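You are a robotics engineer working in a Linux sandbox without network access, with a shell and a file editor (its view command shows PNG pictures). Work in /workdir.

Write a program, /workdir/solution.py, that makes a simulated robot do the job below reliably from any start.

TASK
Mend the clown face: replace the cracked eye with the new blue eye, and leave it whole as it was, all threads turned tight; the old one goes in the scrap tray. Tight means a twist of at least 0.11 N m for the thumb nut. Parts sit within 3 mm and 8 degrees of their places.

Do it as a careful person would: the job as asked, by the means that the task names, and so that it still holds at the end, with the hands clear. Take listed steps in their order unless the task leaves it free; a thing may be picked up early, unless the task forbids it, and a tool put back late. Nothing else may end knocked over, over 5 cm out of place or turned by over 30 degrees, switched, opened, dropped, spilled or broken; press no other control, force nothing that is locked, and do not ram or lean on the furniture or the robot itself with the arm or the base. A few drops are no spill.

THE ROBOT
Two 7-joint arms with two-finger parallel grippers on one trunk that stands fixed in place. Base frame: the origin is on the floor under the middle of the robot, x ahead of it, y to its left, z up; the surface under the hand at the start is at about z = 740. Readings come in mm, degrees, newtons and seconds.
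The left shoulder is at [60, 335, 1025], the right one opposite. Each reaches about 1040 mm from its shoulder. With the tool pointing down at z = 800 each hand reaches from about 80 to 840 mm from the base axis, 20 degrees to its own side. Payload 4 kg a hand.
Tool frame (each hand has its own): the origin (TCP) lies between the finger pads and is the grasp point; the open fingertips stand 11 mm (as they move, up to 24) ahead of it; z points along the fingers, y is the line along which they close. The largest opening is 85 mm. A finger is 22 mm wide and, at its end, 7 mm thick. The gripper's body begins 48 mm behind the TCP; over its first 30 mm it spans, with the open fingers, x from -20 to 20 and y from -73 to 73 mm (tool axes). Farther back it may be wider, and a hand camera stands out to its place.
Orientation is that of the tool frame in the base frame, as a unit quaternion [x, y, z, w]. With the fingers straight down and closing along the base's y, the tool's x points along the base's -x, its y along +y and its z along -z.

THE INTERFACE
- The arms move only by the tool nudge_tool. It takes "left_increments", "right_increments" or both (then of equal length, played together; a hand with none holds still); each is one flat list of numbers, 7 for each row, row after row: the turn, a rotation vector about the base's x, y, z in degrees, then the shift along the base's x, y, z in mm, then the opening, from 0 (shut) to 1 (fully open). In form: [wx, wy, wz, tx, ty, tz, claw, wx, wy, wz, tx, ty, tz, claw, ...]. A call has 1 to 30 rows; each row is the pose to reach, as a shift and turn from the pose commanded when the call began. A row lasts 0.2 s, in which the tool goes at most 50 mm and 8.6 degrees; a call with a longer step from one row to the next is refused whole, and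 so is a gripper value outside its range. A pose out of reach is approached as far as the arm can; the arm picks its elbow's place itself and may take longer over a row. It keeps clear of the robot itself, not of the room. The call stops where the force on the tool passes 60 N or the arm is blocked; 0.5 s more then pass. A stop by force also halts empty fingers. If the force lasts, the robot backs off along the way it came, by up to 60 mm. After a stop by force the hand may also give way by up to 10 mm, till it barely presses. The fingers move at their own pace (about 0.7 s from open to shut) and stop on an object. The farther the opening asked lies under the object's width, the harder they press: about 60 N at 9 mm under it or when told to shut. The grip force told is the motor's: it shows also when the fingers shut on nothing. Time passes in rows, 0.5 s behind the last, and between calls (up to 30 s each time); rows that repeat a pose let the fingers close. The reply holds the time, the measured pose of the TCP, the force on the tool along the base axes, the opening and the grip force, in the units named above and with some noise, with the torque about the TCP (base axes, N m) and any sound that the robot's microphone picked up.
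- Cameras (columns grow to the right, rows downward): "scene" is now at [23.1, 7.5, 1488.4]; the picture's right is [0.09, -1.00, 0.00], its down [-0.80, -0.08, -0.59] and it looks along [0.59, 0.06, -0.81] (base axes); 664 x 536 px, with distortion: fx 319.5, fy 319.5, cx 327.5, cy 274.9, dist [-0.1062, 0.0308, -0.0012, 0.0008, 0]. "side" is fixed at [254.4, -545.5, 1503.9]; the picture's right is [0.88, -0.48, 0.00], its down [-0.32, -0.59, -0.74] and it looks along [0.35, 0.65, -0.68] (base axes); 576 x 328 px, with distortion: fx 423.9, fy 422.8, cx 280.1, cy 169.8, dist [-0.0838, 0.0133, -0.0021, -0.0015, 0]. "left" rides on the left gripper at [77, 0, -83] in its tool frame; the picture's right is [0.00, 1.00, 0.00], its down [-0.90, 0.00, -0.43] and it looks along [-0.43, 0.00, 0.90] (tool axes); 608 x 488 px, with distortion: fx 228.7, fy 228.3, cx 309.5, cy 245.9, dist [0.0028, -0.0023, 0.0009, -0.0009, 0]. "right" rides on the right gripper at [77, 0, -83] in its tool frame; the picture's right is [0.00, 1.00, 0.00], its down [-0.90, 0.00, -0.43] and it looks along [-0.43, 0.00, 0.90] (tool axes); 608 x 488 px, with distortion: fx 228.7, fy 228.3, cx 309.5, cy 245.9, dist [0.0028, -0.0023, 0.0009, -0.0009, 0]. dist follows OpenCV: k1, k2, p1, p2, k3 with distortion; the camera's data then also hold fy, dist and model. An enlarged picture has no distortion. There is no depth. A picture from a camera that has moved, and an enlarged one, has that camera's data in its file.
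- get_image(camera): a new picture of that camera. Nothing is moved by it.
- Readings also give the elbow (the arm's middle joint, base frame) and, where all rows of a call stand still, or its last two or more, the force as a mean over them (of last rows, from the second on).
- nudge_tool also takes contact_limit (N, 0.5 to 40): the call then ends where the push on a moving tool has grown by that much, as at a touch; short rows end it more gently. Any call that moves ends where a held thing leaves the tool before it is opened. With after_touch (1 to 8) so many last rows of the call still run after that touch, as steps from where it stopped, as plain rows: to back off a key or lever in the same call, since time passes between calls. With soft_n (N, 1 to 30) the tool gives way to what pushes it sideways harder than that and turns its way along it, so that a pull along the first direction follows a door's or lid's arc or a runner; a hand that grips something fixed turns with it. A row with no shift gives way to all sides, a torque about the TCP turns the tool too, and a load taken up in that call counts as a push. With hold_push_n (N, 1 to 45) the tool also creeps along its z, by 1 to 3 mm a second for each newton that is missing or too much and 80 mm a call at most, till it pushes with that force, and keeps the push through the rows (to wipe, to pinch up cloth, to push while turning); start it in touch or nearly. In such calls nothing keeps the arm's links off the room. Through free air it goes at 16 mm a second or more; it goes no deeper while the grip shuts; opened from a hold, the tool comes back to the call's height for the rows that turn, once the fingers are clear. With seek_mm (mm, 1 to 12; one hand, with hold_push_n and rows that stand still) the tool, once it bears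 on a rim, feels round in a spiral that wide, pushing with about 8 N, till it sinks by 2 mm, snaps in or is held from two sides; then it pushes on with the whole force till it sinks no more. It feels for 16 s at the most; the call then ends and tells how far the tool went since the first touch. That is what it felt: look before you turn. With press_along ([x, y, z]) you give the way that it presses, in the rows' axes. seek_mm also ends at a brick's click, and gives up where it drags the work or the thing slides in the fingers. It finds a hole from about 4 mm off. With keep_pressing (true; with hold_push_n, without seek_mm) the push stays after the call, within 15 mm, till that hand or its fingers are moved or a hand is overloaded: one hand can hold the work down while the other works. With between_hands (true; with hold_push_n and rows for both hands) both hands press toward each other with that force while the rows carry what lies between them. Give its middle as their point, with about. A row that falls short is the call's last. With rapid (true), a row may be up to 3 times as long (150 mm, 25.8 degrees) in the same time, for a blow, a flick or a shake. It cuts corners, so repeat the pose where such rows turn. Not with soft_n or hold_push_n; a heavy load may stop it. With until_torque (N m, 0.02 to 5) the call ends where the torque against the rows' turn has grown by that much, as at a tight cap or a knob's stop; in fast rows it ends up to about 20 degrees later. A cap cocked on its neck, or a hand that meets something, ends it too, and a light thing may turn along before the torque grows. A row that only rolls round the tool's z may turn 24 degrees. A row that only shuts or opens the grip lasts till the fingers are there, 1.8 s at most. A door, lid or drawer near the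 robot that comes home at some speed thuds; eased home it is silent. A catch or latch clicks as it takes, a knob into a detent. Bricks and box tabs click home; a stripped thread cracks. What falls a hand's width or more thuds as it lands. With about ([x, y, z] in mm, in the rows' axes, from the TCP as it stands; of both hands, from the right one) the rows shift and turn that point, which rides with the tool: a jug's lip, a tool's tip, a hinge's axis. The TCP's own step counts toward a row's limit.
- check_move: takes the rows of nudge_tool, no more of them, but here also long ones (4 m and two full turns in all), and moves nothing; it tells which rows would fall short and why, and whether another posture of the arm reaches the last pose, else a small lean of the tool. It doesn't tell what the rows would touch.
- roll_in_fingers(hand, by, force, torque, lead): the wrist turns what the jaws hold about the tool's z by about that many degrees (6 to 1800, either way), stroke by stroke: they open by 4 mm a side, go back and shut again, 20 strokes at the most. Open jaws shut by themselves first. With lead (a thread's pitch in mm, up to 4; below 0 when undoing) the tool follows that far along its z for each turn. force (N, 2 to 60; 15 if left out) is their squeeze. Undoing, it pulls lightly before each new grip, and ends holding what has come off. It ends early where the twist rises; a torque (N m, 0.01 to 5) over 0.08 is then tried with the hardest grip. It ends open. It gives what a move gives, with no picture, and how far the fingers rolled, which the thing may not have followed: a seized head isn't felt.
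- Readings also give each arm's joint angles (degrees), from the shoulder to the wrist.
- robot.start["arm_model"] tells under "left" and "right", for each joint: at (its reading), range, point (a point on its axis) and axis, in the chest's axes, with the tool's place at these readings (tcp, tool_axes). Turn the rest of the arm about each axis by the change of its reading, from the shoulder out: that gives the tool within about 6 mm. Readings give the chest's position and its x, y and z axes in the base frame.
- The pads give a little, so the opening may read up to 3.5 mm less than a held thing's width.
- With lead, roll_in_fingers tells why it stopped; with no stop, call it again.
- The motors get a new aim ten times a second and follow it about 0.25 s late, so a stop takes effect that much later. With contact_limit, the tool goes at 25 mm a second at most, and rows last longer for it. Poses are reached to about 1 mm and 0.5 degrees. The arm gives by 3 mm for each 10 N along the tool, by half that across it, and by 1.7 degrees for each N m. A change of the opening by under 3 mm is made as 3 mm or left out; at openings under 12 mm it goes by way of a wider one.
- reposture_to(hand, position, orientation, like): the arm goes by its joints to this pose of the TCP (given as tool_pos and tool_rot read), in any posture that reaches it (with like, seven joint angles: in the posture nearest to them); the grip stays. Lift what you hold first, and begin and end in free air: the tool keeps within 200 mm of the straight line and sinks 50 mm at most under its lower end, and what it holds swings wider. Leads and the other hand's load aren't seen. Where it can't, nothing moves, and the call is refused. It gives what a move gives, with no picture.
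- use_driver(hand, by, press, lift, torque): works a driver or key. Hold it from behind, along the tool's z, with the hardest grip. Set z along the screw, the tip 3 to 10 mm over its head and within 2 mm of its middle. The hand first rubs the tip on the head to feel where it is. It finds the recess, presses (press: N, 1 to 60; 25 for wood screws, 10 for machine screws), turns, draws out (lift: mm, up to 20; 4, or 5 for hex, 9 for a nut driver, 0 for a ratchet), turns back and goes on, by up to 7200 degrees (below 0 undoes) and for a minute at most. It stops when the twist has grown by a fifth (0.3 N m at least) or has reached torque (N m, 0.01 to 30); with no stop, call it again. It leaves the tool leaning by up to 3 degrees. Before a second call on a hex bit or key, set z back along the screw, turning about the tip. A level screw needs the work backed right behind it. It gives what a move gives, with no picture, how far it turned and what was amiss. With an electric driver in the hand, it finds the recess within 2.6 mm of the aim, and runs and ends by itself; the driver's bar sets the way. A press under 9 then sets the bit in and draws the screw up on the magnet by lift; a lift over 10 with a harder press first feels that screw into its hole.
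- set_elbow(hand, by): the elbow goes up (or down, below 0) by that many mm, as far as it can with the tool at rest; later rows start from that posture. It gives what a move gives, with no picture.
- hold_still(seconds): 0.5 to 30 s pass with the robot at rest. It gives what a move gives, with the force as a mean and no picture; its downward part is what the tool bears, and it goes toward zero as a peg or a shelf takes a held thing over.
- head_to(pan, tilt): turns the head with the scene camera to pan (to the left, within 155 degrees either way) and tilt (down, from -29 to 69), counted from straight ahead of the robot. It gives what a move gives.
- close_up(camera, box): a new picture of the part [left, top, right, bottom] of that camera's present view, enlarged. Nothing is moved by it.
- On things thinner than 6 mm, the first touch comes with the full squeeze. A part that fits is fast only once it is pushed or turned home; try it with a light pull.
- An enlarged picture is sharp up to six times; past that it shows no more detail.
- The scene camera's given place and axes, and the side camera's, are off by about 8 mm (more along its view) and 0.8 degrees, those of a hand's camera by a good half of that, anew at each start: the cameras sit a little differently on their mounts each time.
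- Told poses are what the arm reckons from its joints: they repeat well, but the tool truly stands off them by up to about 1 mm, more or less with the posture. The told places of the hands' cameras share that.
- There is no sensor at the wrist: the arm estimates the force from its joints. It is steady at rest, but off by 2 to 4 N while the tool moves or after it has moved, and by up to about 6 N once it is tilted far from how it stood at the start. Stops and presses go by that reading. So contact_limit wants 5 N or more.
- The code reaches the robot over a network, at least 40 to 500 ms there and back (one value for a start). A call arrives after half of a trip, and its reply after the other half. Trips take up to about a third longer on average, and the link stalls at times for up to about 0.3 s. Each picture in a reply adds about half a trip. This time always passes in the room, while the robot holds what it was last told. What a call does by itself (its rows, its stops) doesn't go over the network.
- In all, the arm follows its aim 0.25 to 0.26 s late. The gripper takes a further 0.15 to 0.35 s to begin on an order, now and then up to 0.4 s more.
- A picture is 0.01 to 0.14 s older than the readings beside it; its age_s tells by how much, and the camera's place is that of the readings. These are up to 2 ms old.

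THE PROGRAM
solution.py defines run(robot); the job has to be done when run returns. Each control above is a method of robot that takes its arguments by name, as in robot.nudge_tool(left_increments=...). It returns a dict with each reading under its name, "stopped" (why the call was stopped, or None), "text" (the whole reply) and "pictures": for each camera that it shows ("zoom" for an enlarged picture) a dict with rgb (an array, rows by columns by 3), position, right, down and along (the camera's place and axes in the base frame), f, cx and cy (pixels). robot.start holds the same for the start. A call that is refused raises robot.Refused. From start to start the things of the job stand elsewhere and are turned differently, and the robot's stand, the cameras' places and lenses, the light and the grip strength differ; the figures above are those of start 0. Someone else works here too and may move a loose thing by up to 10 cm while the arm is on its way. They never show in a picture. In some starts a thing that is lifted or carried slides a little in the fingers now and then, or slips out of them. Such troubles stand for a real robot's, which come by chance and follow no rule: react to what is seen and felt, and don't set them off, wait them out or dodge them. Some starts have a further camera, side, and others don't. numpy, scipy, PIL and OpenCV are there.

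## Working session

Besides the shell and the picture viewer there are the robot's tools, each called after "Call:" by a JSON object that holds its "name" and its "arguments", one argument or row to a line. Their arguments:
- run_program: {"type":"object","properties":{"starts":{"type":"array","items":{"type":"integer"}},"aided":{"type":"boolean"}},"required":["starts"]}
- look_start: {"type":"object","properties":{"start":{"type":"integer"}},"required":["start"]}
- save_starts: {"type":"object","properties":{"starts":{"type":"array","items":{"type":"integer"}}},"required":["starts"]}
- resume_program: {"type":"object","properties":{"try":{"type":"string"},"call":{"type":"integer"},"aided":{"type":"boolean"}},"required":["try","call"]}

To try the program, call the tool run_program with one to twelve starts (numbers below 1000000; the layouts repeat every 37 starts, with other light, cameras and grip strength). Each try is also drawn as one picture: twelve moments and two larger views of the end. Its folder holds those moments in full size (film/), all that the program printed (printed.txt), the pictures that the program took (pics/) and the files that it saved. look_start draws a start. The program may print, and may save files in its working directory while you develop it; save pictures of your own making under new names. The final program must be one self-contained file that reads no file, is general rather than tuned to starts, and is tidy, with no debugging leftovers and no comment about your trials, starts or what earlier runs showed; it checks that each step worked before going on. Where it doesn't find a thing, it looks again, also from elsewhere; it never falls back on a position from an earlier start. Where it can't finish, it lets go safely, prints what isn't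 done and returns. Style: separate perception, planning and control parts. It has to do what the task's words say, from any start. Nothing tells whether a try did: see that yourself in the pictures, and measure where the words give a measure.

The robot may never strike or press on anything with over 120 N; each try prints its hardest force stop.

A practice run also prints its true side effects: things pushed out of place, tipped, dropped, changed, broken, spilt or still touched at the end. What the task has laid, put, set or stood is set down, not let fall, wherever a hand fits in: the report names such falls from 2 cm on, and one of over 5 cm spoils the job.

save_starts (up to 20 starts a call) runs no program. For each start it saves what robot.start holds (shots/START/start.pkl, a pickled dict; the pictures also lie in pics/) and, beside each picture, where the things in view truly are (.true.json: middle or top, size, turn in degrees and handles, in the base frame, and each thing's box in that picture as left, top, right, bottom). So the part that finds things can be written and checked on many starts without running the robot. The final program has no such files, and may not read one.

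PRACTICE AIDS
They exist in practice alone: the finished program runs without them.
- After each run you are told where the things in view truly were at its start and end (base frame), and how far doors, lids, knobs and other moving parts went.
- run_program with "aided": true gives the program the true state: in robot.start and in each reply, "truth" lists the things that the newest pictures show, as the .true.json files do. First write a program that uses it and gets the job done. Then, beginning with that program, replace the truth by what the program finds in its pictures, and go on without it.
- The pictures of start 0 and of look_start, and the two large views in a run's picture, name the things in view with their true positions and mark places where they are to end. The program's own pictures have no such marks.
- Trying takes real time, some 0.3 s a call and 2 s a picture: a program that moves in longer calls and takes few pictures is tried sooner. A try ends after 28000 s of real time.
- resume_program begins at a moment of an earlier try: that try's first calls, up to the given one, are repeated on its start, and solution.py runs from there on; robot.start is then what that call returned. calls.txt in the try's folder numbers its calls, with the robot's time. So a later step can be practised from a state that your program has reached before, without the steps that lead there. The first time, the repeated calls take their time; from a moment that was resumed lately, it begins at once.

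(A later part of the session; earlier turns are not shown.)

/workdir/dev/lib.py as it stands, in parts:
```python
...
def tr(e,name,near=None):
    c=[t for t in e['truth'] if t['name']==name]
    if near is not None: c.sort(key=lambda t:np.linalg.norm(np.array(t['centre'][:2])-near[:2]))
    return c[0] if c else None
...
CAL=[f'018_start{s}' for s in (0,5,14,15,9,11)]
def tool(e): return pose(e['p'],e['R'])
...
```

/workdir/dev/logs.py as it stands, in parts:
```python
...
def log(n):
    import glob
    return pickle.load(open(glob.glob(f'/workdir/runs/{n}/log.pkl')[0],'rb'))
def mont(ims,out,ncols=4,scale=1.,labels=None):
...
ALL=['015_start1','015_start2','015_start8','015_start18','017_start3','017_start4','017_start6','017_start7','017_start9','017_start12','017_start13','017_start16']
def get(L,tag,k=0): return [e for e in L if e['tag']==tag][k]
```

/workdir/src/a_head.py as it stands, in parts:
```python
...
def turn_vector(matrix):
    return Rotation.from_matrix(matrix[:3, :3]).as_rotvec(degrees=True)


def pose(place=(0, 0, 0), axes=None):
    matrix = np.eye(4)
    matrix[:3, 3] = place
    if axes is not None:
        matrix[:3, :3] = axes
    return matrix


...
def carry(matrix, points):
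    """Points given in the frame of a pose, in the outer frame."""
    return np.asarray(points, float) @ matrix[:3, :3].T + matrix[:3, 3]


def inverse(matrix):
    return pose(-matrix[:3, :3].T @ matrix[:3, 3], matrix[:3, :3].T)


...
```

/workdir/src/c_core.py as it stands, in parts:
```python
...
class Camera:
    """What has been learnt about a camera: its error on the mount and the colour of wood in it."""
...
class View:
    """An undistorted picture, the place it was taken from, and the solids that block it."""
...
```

```bash
cd /workdir && cat dev/base.py dev/collect.py dev/logs.py dev/lib.py /tmp/pads.py
```

```text
import numpy as np, json, pickle
from scipy.spatial.transform import Rotation as Rot
DOWN=np.diag([-1.,1.,-1.])
def down(yaw=0.,pitch=0.,roll=0.):
    return Rot.from_euler('z',yaw,degrees=True).as_matrix()@Rot.from_euler('y',pitch,degrees=True).as_matrix()@Rot.from_euler('x',roll,degrees=True).as_matrix()@DOWN
class Arm:
    def __init__(s,robot,side,p=None,R=None,mm=None):
        s.robot=robot;s.side=side;s.r=robot.start;s.mm=min(85,s.r[side+'_opening']) if mm is None else mm
        s.cp=s.pos if p is None else np.array(p,float); s.cR=s.R if R is None else R
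    def get(s,k): return s.r[s.side+'_'+k]
    @property
    def pos(s): return np.array(s.get('tool_pos'))
    @property
    def R(s): return Rot.from_quat(s.get('tool_rot')).as_matrix()
    def show(s,tag=''):
        e=Rot.from_matrix(s.R@DOWN).as_euler('xyz',degrees=True).round(1)
        print(f"[{s.r['time']:.0f}] {tag} p={s.pos} err={(s.pos-s.cp).round(1)} e={e} F={s.get('ft_force')} Tz={s.get('ft_torque')[2]} o={s.get('opening')} g={s.get('grip_force')}")
        for l in s.r['text'].split('\n'):
            if not l.startswith(('time','left_','right_','chest','head pan')) and 'joints allow' not in l: print('     >',l[:200])
    def play(s,poses,tag='',quiet=False,**k):
        rows=[[*Rot.from_matrix(R@s.cR.T).as_rotvec(degrees=True),*(p-s.cp),mm/85.] for p,R,mm in poses]
        s.r=s.robot.nudge_tool(**{s.side+'_increments':[float(v) for r in rows for v in r]},**k)
        p,R,mm=poses[-1]
        if s.r['stopped']:
            d=p-s.cp; L=np.linalg.norm(d)
            p=s.cp+d/L*((s.pos-s.cp)@d/L) if L>1 else s.cp
            w=Rot.from_matrix(R@s.cR.T).as_rotvec(); L=np.linalg.norm(w)
            R=Rot.from_rotvec(w/L*(Rot.from_matrix(s.R@s.cR.T).as_rotvec()@w/L)).as_matrix()@s.cR if L>.01 else s.cR
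        s.cp,s.cR,s.mm=p,R,mm
        if not quiet: s.show(tag)
        return s.r
    def move(s,p=None,R=None,mm=None,step=40.,hold=0,turn=8.,**k):
        mm=s.mm if mm is None else mm
        d=np.zeros(3) if p is None else np.array(p,float)-s.cp
        w=np.zeros(3) if R is None else Rot.from_matrix(R@s.cR.T).as_rotvec(degrees=True)
        n=int(max(1,np.ceil(np.linalg.norm(d)/step),np.ceil(np.linalg.norm(w)/turn)))
        return s.play([(s.cp+d*i/n,Rot.from_rotvec(w*i/n,degrees=True).as_matrix()@s.cR,mm) for i in list(range(1,n+1))+[n]*hold],**k)
    def by(s,d,**k): return s.move(s.cp+np.array(d,float),**k)
    def grip(s,mm,tag='grip',**k): return s.move(mm=mm,tag=tag,**k)
    def call(s,name,**k):
        s.r=getattr(s.robot,name)(**k); s.show(name); s.cp,s.cR=s.pos,s.R; return s.r
    def pic(s,cam=None):
        r=s.robot.get_image(camera=cam or s.side); s.truth=r.get('truth'); return r['pictures'][cam or s.side]
    def zoom(s,P,half,cam=None):
        R=s.R; c=dict(position=s.pos+R@[77,0,-83],right=R@[0,1,0],down=R@[-.902,0,-.431],along=R@[-.431,0,.902],cx=309.5,cy=245.9,f=228.7);H,W=488,608
        if cam=='scene': c=dict(position=np.array([23.1,7.5,1488.4]),right=np.array([.0945,-.9955,0]),down=np.array([-.8041,-.0763,-.5896]),along=np.array([.587,.0557,-.8077]),cx=327.5,cy=274.9,f=319.5);H,W=536,664
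        d=np.array(P)-c['position']; z=d@c['along']; u=c['cx']+c['f']*(d@c['right'])/z; v=c['cy']+c['f']*(d@c['down'])/z
        h=c['f']*half/z; w=h*W/H
        box=[int(max(0,u-w)),int(max(0,v-h)),int(min(W,u+w)),int(min(H,v+h))]
        r=s.robot.close_up(camera=cam or s.side,box=box); s.truth=r.get('truth'); return r['pictures']['zoom']
    def tell(s,*names):
        for t in s.truth or []:
            if t['name'] in names: print('      T',t['name'],t['centre'],t['yaw'],t['tilt'],t['foot_top_z'])
SH={'left':np.array([60,335,1025.]),'right':np.array([60,-335,1025.])}
def ori(yaw,pitch=0): return down(yaw,-pitch)
def dist(side,p,R): return np.linalg.norm(np.array(p)-309.5*R[:,2]-SH[side])
def run(robot):
    L=Arm(robot,'left');Rr=Arm(robot,'right')
    L.move([380,400,1080],down(),quiet=True); Rr.r=L.r; Rr.move([380,-400,1080],down(),quiet=True); L.r=Rr.r
    robot.head_to(pan=0,tilt=50)
    r=robot.get_image(camera='scene'); log=[]
    def rec(tag,a,pic,truth): log.append(dict(tag=tag,pic=pic,truth=truth,side=a.side,p=a.pos,R=a.R,o=a.get('opening'),t=a.r['time']))
    rec('scene',L,r['pictures']['scene'],r['truth'])
    H=np.array([t for t in r['truth'] if t['name']=='face plate'][0]['centre'],float);H[2]=0
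    side='left' if H[1]>0 else 'right'; a=L if side=='left' else Rr; sg=1 if side=='left' else -1
    known={}
    def upd(tr):
        for t in tr:
            n=t['name']
            if n=='blue eye' and np.hypot(t['centre'][0]-H[0]-9,t['centre'][1]-H[1]-18)<3: n='good eye'
            if 'centre' in t: known[n]=t
    upd(r['truth'])
    def wide(tag,cam=None):
        p=a.pic(cam); upd(a.truth); rec(tag,a,p,a.truth)
    def zoom(tag,P,half):
        p=a.zoom(P,half); upd(a.truth); rec(tag,a,p,a.truth)
    def lean(p,yaw,pitch=0):
        while dist(side,p,ori(yaw,pitch))>722 and pitch<30: pitch+=1
        return pitch
    def go(p,yaw=0,pitch=0,mm=None,**k):
        k.setdefault('quiet',True); a.move(p,ori(yaw,pitch),mm=mm,**k)
        if 'out of reach' in a.r['text'] or (a.r['stopped'] and 'contact_limit' not in k): a.show('!!'); a.cp,a.cR=a.pos,a.R
        elif a.r.get('heard'): a.show('heard')
    def goz(z,**k):
        k.setdefault('quiet',True); a.move([*a.cp[:2],z],**k)
        if 'out of reach' in a.r['text'] or (a.r['stopped'] and 'contact_limit' not in k): a.show('!!'); a.cp,a.cR=a.pos,a.R
        elif a.r.get('heard'): a.show('heard')
    NOSE=H+[-9.5,0,835]
    try:
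        for yaw,pitch,off in [(0,0,(0,0,120)),(0,18,(0,0,60)),(-30*sg,5,(0,0,60)),(0,0,(0,0,55)),(35*sg,0,(0,0,55)),(75*sg,0,(0,0,55)),(75*sg,0,(0,0,110)),(50*sg,18,(0,0,60)),(0,0,(0,60*-sg,70))]:
            while True:
                R=ori(yaw,pitch); p=NOSE-R@off
                if dist(side,p,R)<722: break
                NO=NOSE; off=np.array(off,float)-R.T@((SH[side]-p)*[1,1,0]/70)
            go(p,yaw,pitch,mm=85)
            if off[2]>115: wide('survey')
            zoom('calib',NOSE+[5,0,-12],60)
        print(robot.check_move(**{side+'_increments':[0,0,0,0,0,10,1,0,0,0,200,0,0,1]}).get('text'),'|',robot.check_move(**{side+'_increments':[0,0,0,0,0,10,1]}))
        def inhand(name,tag,half=30):
            zoom(tag+' '+name,a.pos+a.R@[0,0,20],half); t=known[name]
            print(f"[{a.r['time']:.0f}] {tag} {name}: rel",(a.R.T@(t['centre']-a.pos)).round(1),'yaw',t['yaw'],'tilt',t['tilt'],'o',a.get('opening'),'g',a.get('grip_force'))
            return t
        def grasp(name,off,yaw,mm,pitch=0,half=35,top=900):
            for i in range(3):
                c=np.array(known[name]['centre']); P=c+off
                pt=lean(P+[0,0,45],yaw,pitch); p=P-ori(yaw,pt)[:,2]*16
                go([*p[:2],max(a.cp[2],p[2]+55)],yaw,max(pt,lean([*p[:2],max(a.cp[2],p[2]+55)],yaw))); go(p+[0,0,55],yaw,pt,mm=85 if half>40 else mm); zoom('look '+name,c,half)
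                if np.linalg.norm(known[name]['centre']-c)<2: break
                print('MOVED',name,c,known[name]['centre'])
            a.grip(mm,quiet=True); go(p,yaw,pt,step=15); a.grip(0,quiet=True); inhand(name,'gripped',half); return p,pt
        def setdown(name,xy,z,yaw,pt,mm,half=35):
            go([*xy,a.cp[2]],yaw,pt); goz(z+12); inhand(name,'carried',half); goz(z-8,contact_limit=5,step=3); a.grip(mm,quiet=True); goz(z+55); zoom('set '+name,known[name]['centre'],half)
        def fit(name,p,yaw,pt,clear,ok=1.5,half=35):
            go(p+[0,0,clear+12],yaw,pt); t=inhand(name,'over',half)
            go(p+[0,0,clear],yaw,pt); goz(p[2]-4,contact_limit=5,step=2); print('  first try',(a.pos-p).round(1))
            if a.pos[2]>p[2]+ok:
                a.r=robot.nudge_tool(**{side+'_increments':[0]*14},hold_push_n=6,seek_mm=3,press_along=[0,0,-1]); a.cp=a.pos; a.show('seek')
                goz(p[2]-4,contact_limit=5,step=2); print('  after seek',(a.pos-p).round(1))
            inhand(name,'in',half)
        def spot(rad):
            best=None
            for dx in range(-240,-90,10):
                for dy in range(-180,130,10):
                    q=H[:2]+[dx,dy]; d=min([np.linalg.norm(q-t['centre'][:2])-max(t['size'][:2])*.65 for n,t in known.items() if n in('blue eye','scrap tray','face plate','thumb nut','eye clamp')]+[np.linalg.norm(q-H[:2])-80])
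                    s=min(d-rad,45)-.1*np.hypot(dx,dy)
                    if best is None or s>best[0]: best=(s,q)
            return best[1]
        pP,ptP=grasp('face plate',[-9.5,0,17.3],0,32,half=60)
        goz(pP[2]+38,step=4); a.show('pulled'); inhand('face plate','lifted',60)
        setdown('face plate',spot(50),799,0,ptP,34,60); goz(870)
        N=H+[-21,0,0]; A=38
        go(N+[0,0,875],mm=85,pitch=lean(N+[0,0,875],0)); zoom('inside',H+[0,0,800],50); wide('inside')
        def at(yaw,z,mm): return (N+[0,0,z]+down(yaw)@[5,0,0],down(yaw),mm)
        z=827.5; go(at(-A,850,0)[0],-A,mm=24); goz(z,step=10)
        for i in range(10):
            rows=[]
            for j in range(3):
                rows+=[at(-A,z,12 if i else 8)]+[at(-A+A*k/2,z+.05*k,12 if i else 8) for k in (1,2,3,4)]; z+=.17
                rows+=[at(A,z,24)]+[at(A-A*k/2,z,24) for k in (1,2,3,4)]
            a.play(rows,quiet=i>0 and i<9)
            if i%3==0: zoom('unscrew',N+[0,0,812],30); print(known['thumb nut']['foot_top_z'],known['thumb nut']['yaw'])
        pN=N+[0,0,833.8]; go(pN); a.grip(0,quiet=True); inhand('thumb nut','gripped'); goz(850,step=4); inhand('thumb nut','lifted')
        setdown('thumb nut',spot(15),765.5,0,0,26); goz(860)
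        pC,ptC=grasp('eye clamp',[-16,0,3.5],0,26,half=45); goz(pC[2]+38,step=5); inhand('eye clamp','lifted',45)
        setdown('eye clamp',spot(45)-[15,0],764.5,0,ptC,26,45); goz(865)
        YE=60*sg
        pE,ptE=grasp('cracked eye',[0,0,7],YE,27); goz(pE[2]+42,step=10); inhand('cracked eye','lifted'); wide('tray','scene')
        c=np.array(known['scrap tray']['centre'][:2]); pt=lean([*c,865],0)
        go([*c,865],0,pt); wide('tray'); print('tray moved',np.array(known['scrap tray']['centre'][:2])-c)
        setdown('cracked eye',np.array(known['scrap tray']['centre'][:2]),784,0,lean([*c,800],0),28,55); goz(865); wide('eye','scene')
        go(H+[-20,0,930],0,lean(H+[-20,0,930],0),mm=85); wide('eye'); zoom('socket',H+[0,0,800],50)
        p,pt=grasp('blue eye',[0,0,7],0,30); go([*p[:2],870],0,lean([*p[:2],870],0,pt)); inhand('blue eye','lifted')
        pe=H+[9,-18,811]-ori(YE,pt)[:,2]*16; go([*pe[:2],870],YE,pt); fit('blue eye',pe,YE,pt,9); a.grip(27,quiet=True); goz(870); zoom('eyes',H+[0,0,800],50)
        grasp('eye clamp',[-16,0,4],0,26,pitch=ptC,half=45); goz(860); inhand('eye clamp','lifted',45); go([*pC[:2],860],0,ptC); fit('eye clamp',pC,0,ptC,30,half=45); a.grip(26,quiet=True); goz(865); zoom('clamped',H+[0,0,800],50)
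        grasp('thumb nut',[0,0,4.3],0,28); goz(855); inhand('thumb nut','lifted'); go([*pN[:2],855]); fit('thumb nut',pN,0,0,8); a.grip(24,quiet=True)
        z=832.5; go(at(A,z,0)[0],A)
        for i in range(10):
            rows=[]
            for j in range(3):
                rows+=[at(A,z,12)]+[at(A-A*k/2,z-.2*k,12) for k in (1,2,3,4)]; z=max(828,z-.17)
                rows+=[at(-A,z,24)]+[at(-A+A*k/2,z,24) for k in (1,2,3,4)]
            a.play(rows,quiet=True)
            if i%3==0: zoom('screw',N+[0,0,812],30); print(known['thumb nut']['foot_top_z'],known['thumb nut']['yaw'])
        for i in range(3):
            a.play([at(A,z,10.5)]*2,quiet=True); t0=a.get('ft_torque')[2]
            a.play([at(A-A*k/4,z,10.5) for k in range(1,9)],quiet=True); t1=a.get('ft_torque')[2]; g=a.get('grip_force')
            a.play([at(-A,z,24)]*2,quiet=True); t2=a.get('ft_torque')[2]; zoom('tight',N+[0,0,812],30); print('twist',t0,t1,t2,'grip',g,known['thumb nut']['yaw'],a.r.get('heard'))
            a.play([at(-A+A*k/2,z,24) for k in (1,2,3,4)],quiet=True)
        goz(870)
        grasp('face plate',[-9.5,0,17.3],0,32,pitch=ptP,half=60); goz(892); inhand('face plate','lifted',60); go([*pP[:2],892],0,ptP); fit('face plate',pP,0,ptP,12,ok=2.5,half=60)
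        z=a.cp[2]
        for k in range(12):
            goz(a.cp[2]-3,hold=1); print('   press',a.pos[2],a.get('ft_force'))
            if a.r.get('heard') or a.get('ft_force')[2]>48: break
        goz(z-1); a.grip(34); go(pP+[-20,0,55],0,ptP+5); zoom('end',NOSE,60)
    finally:
        pickle.dump(log,open('log.pkl','wb'))
import pickle,numpy as np,cv2,sys
def log(n):
    import glob
    return pickle.load(open(glob.glob(f'/workdir/runs/{n}/log.pkl')[0],'rb'))
def mont(ims,out,ncols=4,scale=1.,labels=None):
    h=int(max(i.shape[0] for i in ims)*scale);w=int(max(i.shape[1] for i in ims)*scale)
    n=len(ims);nr=(n+ncols-1)//ncols
    M=np.zeros((nr*h,ncols*w,3),np.uint8)
    for k,i in enumerate(ims):
        if i.ndim==2: i=np.dstack([i]*3)
        if i.dtype!=np.uint8: i=np.clip(i,0,255).astype(np.uint8)
        i=cv2.resize(i,None,fx=scale,fy=scale,interpolation=cv2.INTER_AREA if scale<1 else cv2.INTER_LINEAR)[:h,:w].copy()
        if labels: cv2.putText(i,str(labels[k]),(4,14),0,.45,(0,0,0),3);cv2.putText(i,str(labels[k]),(4,14),0,.45,(255,255,0),1)
        M[k//ncols*h:k//ncols*h+i.shape[0],k%ncols*w:k%ncols*w+i.shape[1]]=i
    cv2.imwrite(out,M[:,:,::-1])
ALL=['015_start1','015_start2','015_start8','015_start18','017_start3','017_start4','017_start6','017_start7','017_start9','017_start12','017_start13','017_start16']
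def get(L,tag,k=0): return [e for e in L if e['tag']==tag][k]
import sys;sys.path.insert(0,'/workdir/dev')
from logs import *
import glob
for f in sorted(glob.glob('/workdir/src/[a-z]_*.py')): exec(compile(open(f).read(),f,'exec'))
np.set_printoptions(precision=2,suppress=True,linewidth=170)
def tr(e,name,near=None):
    c=[t for t in e['truth'] if t['name']==name]
    if near is not None: c.sort(key=lambda t:np.linalg.norm(np.array(t['centre'][:2])-near[:2]))
    return c[0] if c else None
def newcam(L):
    c=Camera(); c.wood=np.median(L[1]['pic']['rgb'][20:120,100:330].reshape(-1,3),0).astype(np.float32); return c
def draw(view,shape,place,blinds=(),reach=.8):
    im=np.clip(view.rgb*(np.array([205,175,130])/view.camera.wood),0,255).astype(np.uint8).copy()
    bl=view.cover([*view.blinds,*blinds]); im[bl]=im[bl]*.6+np.array([0,0,70])
    m=find_edges(shape,place,view,view.frame,bl,reach); px,sc=view.project(carry(place,m.points))
    for p,e,f,s in zip(px,m.edges,m.found,sc):
        ok=f and np.linalg.norm(p-e)/s<.45
        cv2.circle(im,tuple(np.round(p*8).astype(int)),9,(0,255,0) if ok else (255,0,255),-1,cv2.LINE_AA,3)
    return im
def miss(view,shape,place,blinds=(),reach=1.):
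    m=find_edges(shape,place,view,view.frame,view.cover([*view.blinds,*blinds]),reach); px,sc=view.project(carry(place,m.points))
    return m,np.sum((m.edges-px)*m.normals,1)/sc
CAL=[f'018_start{s}' for s in (0,5,14,15,9,11)]
def tool(e): return pose(e['p'],e['R'])
def wood(rgb):
    px=rgb.reshape(-1,3).astype(np.float32)+1; l=np.log(px); a=l[:,0]-l[:,1]; b=l[:,1]-l[:,2]
    return np.median(px[(abs(a-.16)<.13)&(abs(b-.3)<.15)&(px[:,1]>80)],0)
def tipz(o): return 11+57.15*(np.sqrt(1-(o/2/57.15-.096)**2)-.7604)
def pads(o,t=5.7,s=2.3,w=11,dz=0,do=0,pw=2):
    tip=tipz(o)+dz; xs=w*np.sin(np.radians(np.linspace(-90,90,15))); out=[]
    for sg in(1,-1):
        ys=sg*(o/2+do+np.array([0,t]))
        P=np.vstack([[(x,y,tip-s*abs(x/w)**pw) for x in xs for y in ys],corners((-w,w),ys,[tip-37.5])])
        B=[corners((-8,8),sg*(o/2+np.array([6,30])),(tip-4,tip-60)),corners((-14,14),sg*(o/2+np.array([-2,30])),(tip-33,tip-70))]
        out.append(Outline(P,'dark',solid=True,behind=B))
    return out
NOSE=[Outline(lathe(dome(9.3,10.3,0,-70)),'red',solid=True)]
```

```bash
cd /workdir && cat dev/x.py; ls runs; ls runs/018_start0 runs/018_start0/pics | head -60; cat runs/018_start0/calls.txt | head -30; cat runs/018_start0/pics/*012*.json | head -80
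```

```text
def run(robot):
    L=Arm(robot,'left');Rr=Arm(robot,'right')
    L.move([380,400,1080],down(),quiet=True); Rr.r=L.r; Rr.move([380,-400,1080],down(),quiet=True); L.r=Rr.r
    robot.head_to(pan=0,tilt=50); log=[]
    def rec(tag,a,r): log.append(dict(tag=tag,pic=r['pictures']['zoom'],truth=r['truth'],side=a.side,p=a.pos,R=a.R,o=a.get('opening'),t=a.r['time']))
    r=robot.close_up(camera='scene',box=[170,130,490,388]); rec('scene',L,r)
    H=np.array([t for t in r['truth'] if t['name']=='face plate'][0]['centre'],float);H[2]=0
    a=L if H[1]>0 else Rr; sg=1 if H[1]>0 else -1; NOSE=H+[-8,0,835]
    def z(tag,P,half):
        p=a.zoom(P,half); log.append(dict(tag=tag,pic=p,truth=a.truth,side=a.side,p=a.pos,R=a.R,o=a.get('opening'),t=a.r['time']))
    a.move(NOSE+[-330,0,200],down(),quiet=True); rec('survey',a,robot.close_up(camera=a.side,box=[0,0,608,488]))
    for mm in (85,60,40,24,0,85):
        a.grip(mm,quiet=True); z('fingers',a.pos+[0,0,-5],55 if mm>50 else 35)
    a.move(NOSE+[-90,0,170],down(),quiet=True); rec('survey',a,robot.close_up(camera=a.side,box=[0,0,608,488]))
    for yaw,pitch,off in [(0,0,(-70,0,150)),(0,0,(-40,70,70)),(0,0,(-40,-70,70)),(0,0,(50,0,45)),(0,0,(0,0,40)),(0,0,(-40,0,40)),(0,15,(-15,0,45)),(-35*sg,0,(0,0,40)),(45*sg,0,(0,0,40)),(90*sg,0,(0,0,40)),(135*sg,0,(0,0,40))]:
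        a.move(NOSE+off,down(yaw,-pitch),quiet=True)
        if 'out of reach' in a.r['text'] or a.r['stopped']: a.cp,a.cR=a.pos,a.R
        z('calib',NOSE+[0,0,-8],45)
    a.move(NOSE+[0,0,60],down(60*sg),quiet=True); a.move(NOSE+[0,0,60],down(),quiet=True)
    out=[]
    for goal in (NOSE+[-10,5,50],NOSE+[-60,-40,45],NOSE+[-5,20,50]):
        a.move(goal,quiet=True); s=[a.pos-goal]
        for k in range(3):
            a.by((goal-a.pos)*[1,1,0],quiet=True); s.append(a.pos-goal)
        a.by([0,0,-10],step=3,quiet=True); s.append(a.pos-goal+[0,0,10]); out.append(' '.join(str(x.round(1)) for x in s))
    open('out.txt','w').write('\n'.join(out))
    pickle.dump(log,open('log.pkl','wb'))
002_start0
003_start0
004_start0
005_start0
006_start0
007_start0
008_start0
009_start0
010_start0
011_start0
012_start0
013_start0
014_start0
015_start1
015_start18
015_start2
015_start8
016_start0
017_start12
017_start13
017_start16
017_start3
017_start4
017_start6
017_start7
017_start9
018_start0
018_start11
018_start14
018_start15
018_start5
018_start9
runs/018_start0:
calls.txt
film
film.png
log.pkl
out.txt
pics
printed.txt
solution.py

runs/018_start0/pics:
000_left.json
000_left.png
000_right.json
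000_right.png
000_scene.json
000_scene.png
000_side.json
000_side.png
005_zoom.json
005_zoom.png
007_zoom.json
007_zoom.png
009_zoom.json
009_zoom.png
012_zoom.json
012_zoom.png
014_zoom.json
014_zoom.png
016_zoom.json
016_zoom.png
018_zoom.json
018_zoom.png
021_zoom.json
021_zoom.png
023_zoom.json
023_zoom.png
025_zoom.json
025_zoom.png
027_zoom.json
027_zoom.png
030_zoom.json
030_zoom.png
032_zoom.json
032_zoom.png
034_zoom.json
034_zoom.png
036_zoom.json
036_zoom.png
038_zoom.json
038_zoom.png
041_zoom.json
041_zoom.png
043_zoom.json
043_zoom.png
046_zoom.json
046_zoom.png
048_zoom.json
048_zoom.png
1 2.6 s nudge_tool
2 4.2 s nudge_tool
3 5.4 s head_to
4 5.5 s close_up
5 8.3 s nudge_tool
6 8.4 s close_up
7 9.3 s nudge_tool
8 9.4 s close_up
9 11.2 s nudge_tool
10 11.3 s close_up
11 12.6 s nudge_tool
12 12.7 s close_up
13 14.0 s nudge_tool
14 14.2 s close_up
15 15.7 s nudge_tool
16 15.8 s close_up
17 17.7 s nudge_tool
18 17.8 s close_up
19 19.9 s nudge_tool
20 20.0 s close_up
21 20.9 s nudge_tool
22 21.1 s close_up
23 22.4 s nudge_tool
24 22.5 s close_up
25 23.9 s nudge_tool
26 24.1 s close_up
27 25.4 s nudge_tool
28 25.5 s close_up
29 26.7 s nudge_tool
30 26.8 s close_up
{"position": [191.0, -65.9, 1118.4], "right": [-0.0002, 1.0, -0.0018], "down": [0.9024, 0.001, 0.4311], "along": [0.4311, -0.0014, -0.9024], "f": 498.5, "cx": 304.5, "cy": 104.8, "age_s": 0.025}
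```

```bash
cd /workdir && cat > /tmp/t1.py <<'E'
exec(open('/workdir/dev/lib.py').read())
for n in CAL[:3]:
    L=log(n); print(n)
    for e in L[1:]:
        c=Camera(); v=View(e['pic'],c); m=inverse(tool(e))@v.told
        print(e['tag'],e['p'],m[:3,3],turn_vector(m),{k:e['pic'][k] for k in e['pic'] if k in('age_s',)})
print(e['pic'].keys(), {k:v for k,v in e['pic'].items() if k!='rgb'})
E
python3 /tmp/t1.py
```

```text
018_start0
survey [ 266.6  -65.1 1034.4] [ 75.8  -0.8 -83.9] [-20.1  -19.9   88.44] {'age_s': 0.047}
fingers [ 266.6  -65.1 1035. ] [ 75.43  -0.75 -83.45] [-19.85 -20.04  88.46] {'age_s': 0.033}
fingers [ 266.6  -65.1 1035. ] [ 75.43  -0.65 -83.55] [-19.84 -20.03  88.46] {'age_s': 0.025}
fingers [ 266.6  -65.1 1035. ] [ 75.43  -0.65 -83.55] [-19.84 -20.03  88.46] {'age_s': 0.02}
fingers [ 266.6  -65.1 1035. ] [ 75.43  -0.75 -83.55] [-19.84 -20.03  88.46] {'age_s': 0.049}
fingers [ 266.6  -65.1 1035. ] [ 75.43  -0.65 -83.55] [-19.84 -20.03  88.46] {'age_s': 0.044}
fingers [ 266.6  -65.1 1035. ] [ 75.43  -0.65 -83.55] [-19.84 -20.03  88.46] {'age_s': 0.019}
survey [ 507.1  -65.1 1004.6] [ 75.84  -1.3  -83.1 ] [-19.96 -20.2   88.53] {'age_s': 0.047}
calib [526.7 -64.9 984.9] [ 75.5   -1.35 -83.3 ] [-19.85 -20.08  88.48] {'age_s': 0.02}
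calib [557.3   4.5 905.1] [ 76.    -0.11 -82.9 ] [-19.95 -20.05  88.44] {'age_s': 0.029}
calib [ 556.3 -135.1  905. ] [ 75.24  -1.32 -83.46] [-19.75 -20.18  88.45] {'age_s': 0.027}
calib [647.  -65.5 879.8] [ 76.03  -0.31 -82.5 ] [-20.01 -20.1   88.43] {'age_s': 0.026}
calib [596.7 -65.5 874.9] [ 75.43  -0.95 -83.65] [-19.85 -20.06  88.47] {'age_s': 0.018}
calib [556.8 -65.7 875.2] [ 75.2   -0.67 -84.05] [-19.89 -19.83  88.43] {'age_s': 0.041}
calib [581.6 -65.3 879.7] [ 75.64  -0.95 -83.34] [-19.93 -20.14  88.35] {'age_s': 0.05}
calib [596.7 -65.6 874.6] [ 76.72  -1.22 -83.01] [-19.72 -20.12  88.62] {'age_s': 0.025}
calib [597.1 -65.3 875.1] [ 75.77   0.19 -83.48] [-20.   -20.17  88.4 ] {'age_s': 0.032}
calib [596.9 -65.1 875.3] [ 75.69   1.77 -83.61] [-20.01 -20.11  88.47] {'age_s': 0.041}
calib [596.6 -65.  875.3] [ 77.08   1.39 -83.6 ] [-20.07 -19.97  88.38] {'age_s': 0.036}
018_start5
survey [ 267.4  -65.7 1035.6] [ 77.83   0.71 -83.35] [-20.   -19.97  88.29] {'age_s': 0.074}
fingers [ 266.3  -64.7 1035.6] [ 77.73   0.87 -83.55] [-20.02 -19.98  88.39] {'age_s': 0.102}
fingers [ 266.5  -64.8 1035.5] [ 77.83   0.97 -83.65] [-20.01 -19.98  88.4 ] {'age_s': 0.094}
fingers [ 266.5  -64.8 1035.5] [ 77.83   0.97 -83.65] [-20.01 -19.98  88.4 ] {'age_s': 0.102}
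fingers [ 266.4  -64.8 1035.5] [ 77.73   0.97 -83.65] [-20.01 -19.98  88.4 ] {'age_s': 0.1}
fingers [ 266.5  -64.8 1035.5] [ 77.83   0.97 -83.65] [-20.01 -19.98  88.4 ] {'age_s': 0.085}
fingers [ 266.4  -64.8 1035.5] [ 77.83   0.87 -83.65] [-20.   -19.97  88.39] {'age_s': 0.102}
survey [ 507.7  -65.3 1005. ] [ 78.5   1.1 -83.5] [-20.14 -19.99  88.39] {'age_s': 0.093}
calib [527.  -64.8 985. ] [ 77.5   0.2 -82.7] [-20.12 -19.97  88.43] {'age_s': 0.105}
calib [556.8   4.5 905.1] [ 77.7    0.68 -82.5 ] [-20.17 -19.88  88.31] {'age_s': 0.08}
calib [ 556.6 -135.8  905.3] [ 77.53   1.04 -83.95] [-19.98 -20.05  88.4 ] {'age_s': 0.104}
calib [647.  -65.3 880.1] [ 78.24   0.88 -83.09] [-20.35 -20.04  88.28] {'age_s': 0.079}
calib [596.2 -64.8 875.7] [ 77.37   1.07 -83.31] [-19.93 -19.94  88.38] {'age_s': 0.104}
calib [556.7 -65.5 875.2] [ 77.8    1.37 -83.47] [-19.85 -19.83  88.42] {'age_s': 0.083}
calib [582.3 -65.  880.6] [ 77.96   0.99 -83.41] [-20.03 -19.97  88.31] {'age_s': 0.094}
calib [589.6 -63.9 877.4] [ 77.42   1.23 -83.61] [-20.09 -19.85  88.42] {'age_s': 0.089}
calib [597.1 -64.7 874.4] [ 78.13  -0.02 -83.64] [-19.93 -19.85  88.33] {'age_s': 0.082}
calib [597.4 -65.1 875. ] [ 77.84  -1.08 -83.38] [-20.02 -19.89  88.38] {'age_s': 0.088}
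calib [597.7 -65.1 875.1] [ 76.81  -1.62 -83.46] [-19.94 -19.93  88.27] {'age_s': 0.086}
018_start14
survey [ 266.9   84.3 1035. ] [ 77.23   0.74 -83.05] [-19.77 -20.34  88.5 ] {'age_s': 0.043}
fingers [ 266.8   84.4 1035.2] [ 76.87   0.45 -83.01] [-19.85 -20.11  88.44] {'age_s': 0.028}
fingers [ 266.8   84.4 1035.2] [ 76.87   0.45 -83.01] [-19.84 -20.11  88.44] {'age_s': 0.028}
fingers [ 266.8   84.4 1035.2] [ 76.87   0.45 -83.01] [-19.84 -20.11  88.44] {'age_s': 0.046}
fingers [ 266.8   84.4 1035.2] [ 76.87   0.45 -83.01] [-19.84 -20.11  88.44] {'age_s': 0.042}
fingers [ 266.8   84.5 1035.2] [ 76.87   0.35 -83.01] [-19.84 -20.11  88.44] {'age_s': 0.039}
fingers [ 266.8   84.4 1035.2] [ 76.87   0.45 -83.01] [-19.84 -20.11  88.44] {'age_s': 0.044}
survey [ 507.3   84.7 1004.4] [ 77.3   -0.12 -83.04] [-20.1  -20.24  88.31] {'age_s': 0.027}
calib [526.9  84.6 985.3] [ 76.93   0.28 -82.29] [-20.03 -20.14  88.32] {'age_s': 0.025}
calib [556.3 154.5 904.7] [ 76.93   0.41 -82.8 ] [-20.1 -20.1  88.3] {'age_s': 0.041}
calib [557.5  14.  905.1] [ 77.93   0.27 -82.59] [-19.87 -20.33  88.38] {'age_s': 0.022}
calib [646.4  83.5 880.8] [ 77.07   0.23 -82.75] [-19.96 -20.14  88.43] {'age_s': 0.042}
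calib [596.8  84.6 875.8] [ 77.1   -0.17 -83.1 ] [-19.86 -20.08  88.43] {'age_s': 0.028}
calib [556.5  84.4 875.3] [ 76.83  -0.27 -83.55] [-19.78 -19.97  88.44] {'age_s': 0.046}
calib [581.6  84.2 879.7] [ 76.99  -0.03 -82.86] [-19.95 -20.09  88.4 ] {'age_s': 0.042}
calib [596.5  84.3 874.9] [ 76.78   0.31 -82.89] [-19.95 -20.02  88.36] {'age_s': 0.02}
calib [597.2  84.6 875.6] [ 77.07   0.64 -82.64] [-19.92 -20.05  88.56] {'age_s': 0.033}
calib [597.   84.3 875.1] [ 76.77  -0.05 -82.57] [-19.97 -19.92  88.38] {'age_s': 0.035}
calib [597.5  84.6 875. ] [ 76.65  -0.14 -82.74] [-19.94 -19.91  88.37] {'age_s': 0.037}
dict_keys(['position', 'right', 'down', 'along', 'f', 'cx', 'cy', 'age_s', 'rgb']) {'position': array([651.6,  30.7, 958. ]), 'right': array([-0.71, -0.71,  0.  ]), 'down': array([-0.64,  0.64,  0.43]), 'along': array([-0.3,  0.3, -0.9]), 'f': 816.9, 'cx': 307.2, 'cy': 171.5, 'age_s': 0.037}
```

```bash
cd /workdir && cat > /tmp/t1.py <<'E'
exec(open('/workdir/dev/lib.py').read())
a=np.radians(25.5)
NOM=pose((77,0,-83),np.array([[0,1,0],[-np.cos(a),0,-np.sin(a)],[-np.sin(a),0,np.cos(a)]]).T)
print(turn_vector(NOM))
for n in ALL:
    L=log(n); print(n); A=[];B=[];D=[]
    for e in L[1:]:
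        if e['tag'].split()[0] in('lifted','carried','over') and e['tag'].split()[-1] in ('eye','nut'):
            name=' '.join(e['tag'].split()[1:]); t=tr(e,name,e['p'])
            if t is None: continue
            v=View(e['pic'],Camera()); T2=v.told@inverse(NOM)
            A.append(carry(inverse(tool(e)),t['centre'])[1]);B.append(carry(inverse(T2),t['centre'])[1])
        if e['tag']!='tray' and e['tag']!='eye':
            v=View(e['pic'],Camera()); T2=v.told@inverse(NOM); D.append(T2[:3,3]-e['p'])
    print('  told',np.array(A));print('  cam ',np.array(B)); print('  cam-told',np.median(D,0),np.std(D,0))
E
python3 /tmp/t1.py
```

```text
[-20.   -20.    88.38]
015_start1
  told [ 0.52 -0.06  0.4   0.86  0.25  0.24 -0.4  -0.2 ]
  cam  [ 0.13 -0.12  0.04  0.68  0.12 -0.03 -0.27 -0.21]
  cam-told [-0.1   0.09 -0.23] [0.22 0.24 0.29]
015_start2
  told [ 0.   -0.4  -0.33  0.14 -0.24 -1.02  0.14  0.24]
  cam  [-0.23  0.04 -1.22  0.57 -0.11 -1.84 -0.42  0.34]
  cam-told [1.54 0.04 0.44] [0.21 0.23 0.33]
015_start8
  told [-0.7  -0.74  0.09  0.3  -0.3  -0.63 -0.44  0.2 ]
  cam  [-0.17 -0.36 -0.96  0.73  0.42 -0.92 -0.03  0.47]
  cam-told [ 1.35 -0.24  0.27] [0.3  0.29 0.36]
015_start18
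  told [-0.14 -0.58  0.39  0.05  0.26  0.24 -1.1  -0.34]
  cam  [-0.78 -1.1   0.43 -0.96 -0.23  0.04 -1.05 -0.91]
  cam-told [ 0.22  0.44 -0.18] [0.34 0.29 0.65]
017_start3
  told [-0.3  -0.26 -0.08 -0.1  -0.19  0.22  0.34 -0.06]
  cam  [0.44 0.28 0.94 0.58 0.27 1.32 0.57 0.72]
  cam-told [-0.78 -0.64  0.26] [0.26 0.27 0.3 ]
017_start4
  told [ -0.73  24.91  -0.69 123.37  -0.39   0.54  -0.7   -0.7 ]
  cam  [ -0.76  24.88  -0.68 123.07   0.13   0.71  -0.85  -0.87]
  cam-told [-0.06 -0.1  -0.13] [0.23 0.19 0.23]
017_start6
  told [-0.54 -0.04 -0.37  0.25  0.46  0.07 -0.64 -0.14]
  cam  [-0.49  0.12 -0.13  0.48  0.36  0.38  0.28  0.25]
  cam-told [ 0.17 -0.27 -0.1 ] [0.21 0.31 0.27]
017_start7
  told [-0.44  0.66  0.28 -0.16 -0.69  0.04 -0.03  0.02]
  cam  [-0.71  0.15 -0.02 -0.17 -0.95  0.08 -0.12 -0.45]
  cam-told [ 0.12  0.26 -0.25] [0.24 0.23 0.25]
017_start9
  told [-0.4  -0.4  -0.09  0.2   0.6  -2.04 -0.18  0.46]
  cam  [ 0.37  0.13 -0.99  0.92  0.53 -1.87  0.91  0.7 ]
  cam-told [ 1.43 -0.52  0.36] [0.32 0.32 0.32]
017_start12
  told [-0.44  0.12 -0.4   0.25 -0.15  0.28]
  cam  [0.07 0.25 0.05 0.36 0.05 0.4 ]
  cam-told [ 0.17 -0.09 -0.23] [0.24 0.24 0.3 ]
017_start13
  told [  0.42   0.62  -0.37 -57.53   1.3   -0.01   1.4    1.3 ]
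  cam  [  0.76   1.49   0.9  -56.99   1.18   1.32   1.02   1.4 ]
  cam-told [-1.5 -0.2  0.5] [0.19 0.25 0.3 ]
017_start16
  told [ 0.26 -0.14  0.24  0.15 -0.1  -0.44  0.82 -0.34]
  cam  [1.5  1.18 1.53 1.39 1.19 0.87 1.86 0.8 ]
  cam-told [-0.69 -1.16  0.3 ] [0.2  0.22 0.21]
```

```bash
cd /workdir
cat > /tmp/t1.py <<'E'
exec(open('/workdir/dev/lib.py').read())
L=log('015_start2')
print([ (i,e['tag']) for i,e in enumerate(L)])
tags=['survey','look face plate','gripped face plate','set face plate','inside','unscrew','gripped thumb nut','set thumb nut','look eye clamp','gripped eye clamp','set eye clamp','look cracked eye']
mont([get(L,t)['pic']['rgb'] for t in tags],'m0.png',4,.8,tags)
E
python3 /tmp/t1.py
```

```text
[(0, 'scene'), (1, 'survey'), (2, 'calib'), (3, 'calib'), (4, 'calib'), (5, 'calib'), (6, 'calib'), (7, 'calib'), (8, 'calib'), (9, 'calib'), (10, 'calib'), (11, 'look face plate'), (12, 'gripped face plate'), (13, 'lifted face plate'), (14, 'carried face plate'), (15, 'set face plate'), (16, 'inside'), (17, 'inside'), (18, 'unscrew'), (19, 'unscrew'), (20, 'unscrew'), (21, 'unscrew'), (22, 'gripped thumb nut'), (23, 'lifted thumb nut'), (24, 'carried thumb nut'), (25, 'set thumb nut'), (26, 'look eye clamp'), (27, 'gripped eye clamp'), (28, 'lifted eye clamp'), (29, 'carried eye clamp'), (30, 'set eye clamp'), (31, 'look cracked eye'), (32, 'gripped cracked eye'), (33, 'lifted cracked eye'), (34, 'tray'), (35, 'tray'), (36, 'carried cracked eye'), (37, 'set cracked eye'), (38, 'eye'), (39, 'eye'), (40, 'socket'), (41, 'look blue eye'), (42, 'gripped blue eye'), (43, 'lifted blue eye'), (44, 'over blue eye'), (45, 'in blue eye'), (46, 'eyes'), (47, 'look eye clamp'), (48, 'gripped eye clamp'), (49, 'lifted eye clamp'), (50, 'over eye clamp'), (51, 'in eye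 clamp'), (52, 'clamped'), (53, 'look thumb nut'), (54, 'gripped thumb nut'), (55, 'lifted thumb nut'), (56, 'over thumb nut'), (57, 'in thumb nut'), (58, 'screw'), (59, 'screw'), (60, 'screw'), (61, 'screw'), (62, 'tight'), (63, 'tight'), (64, 'tight'), (65, 'look face plate'), (66, 'gripped face plate'), (67, 'lifted face plate'), (68, 'over face plate'), (69, 'in face plate'), (70, 'end')]
```

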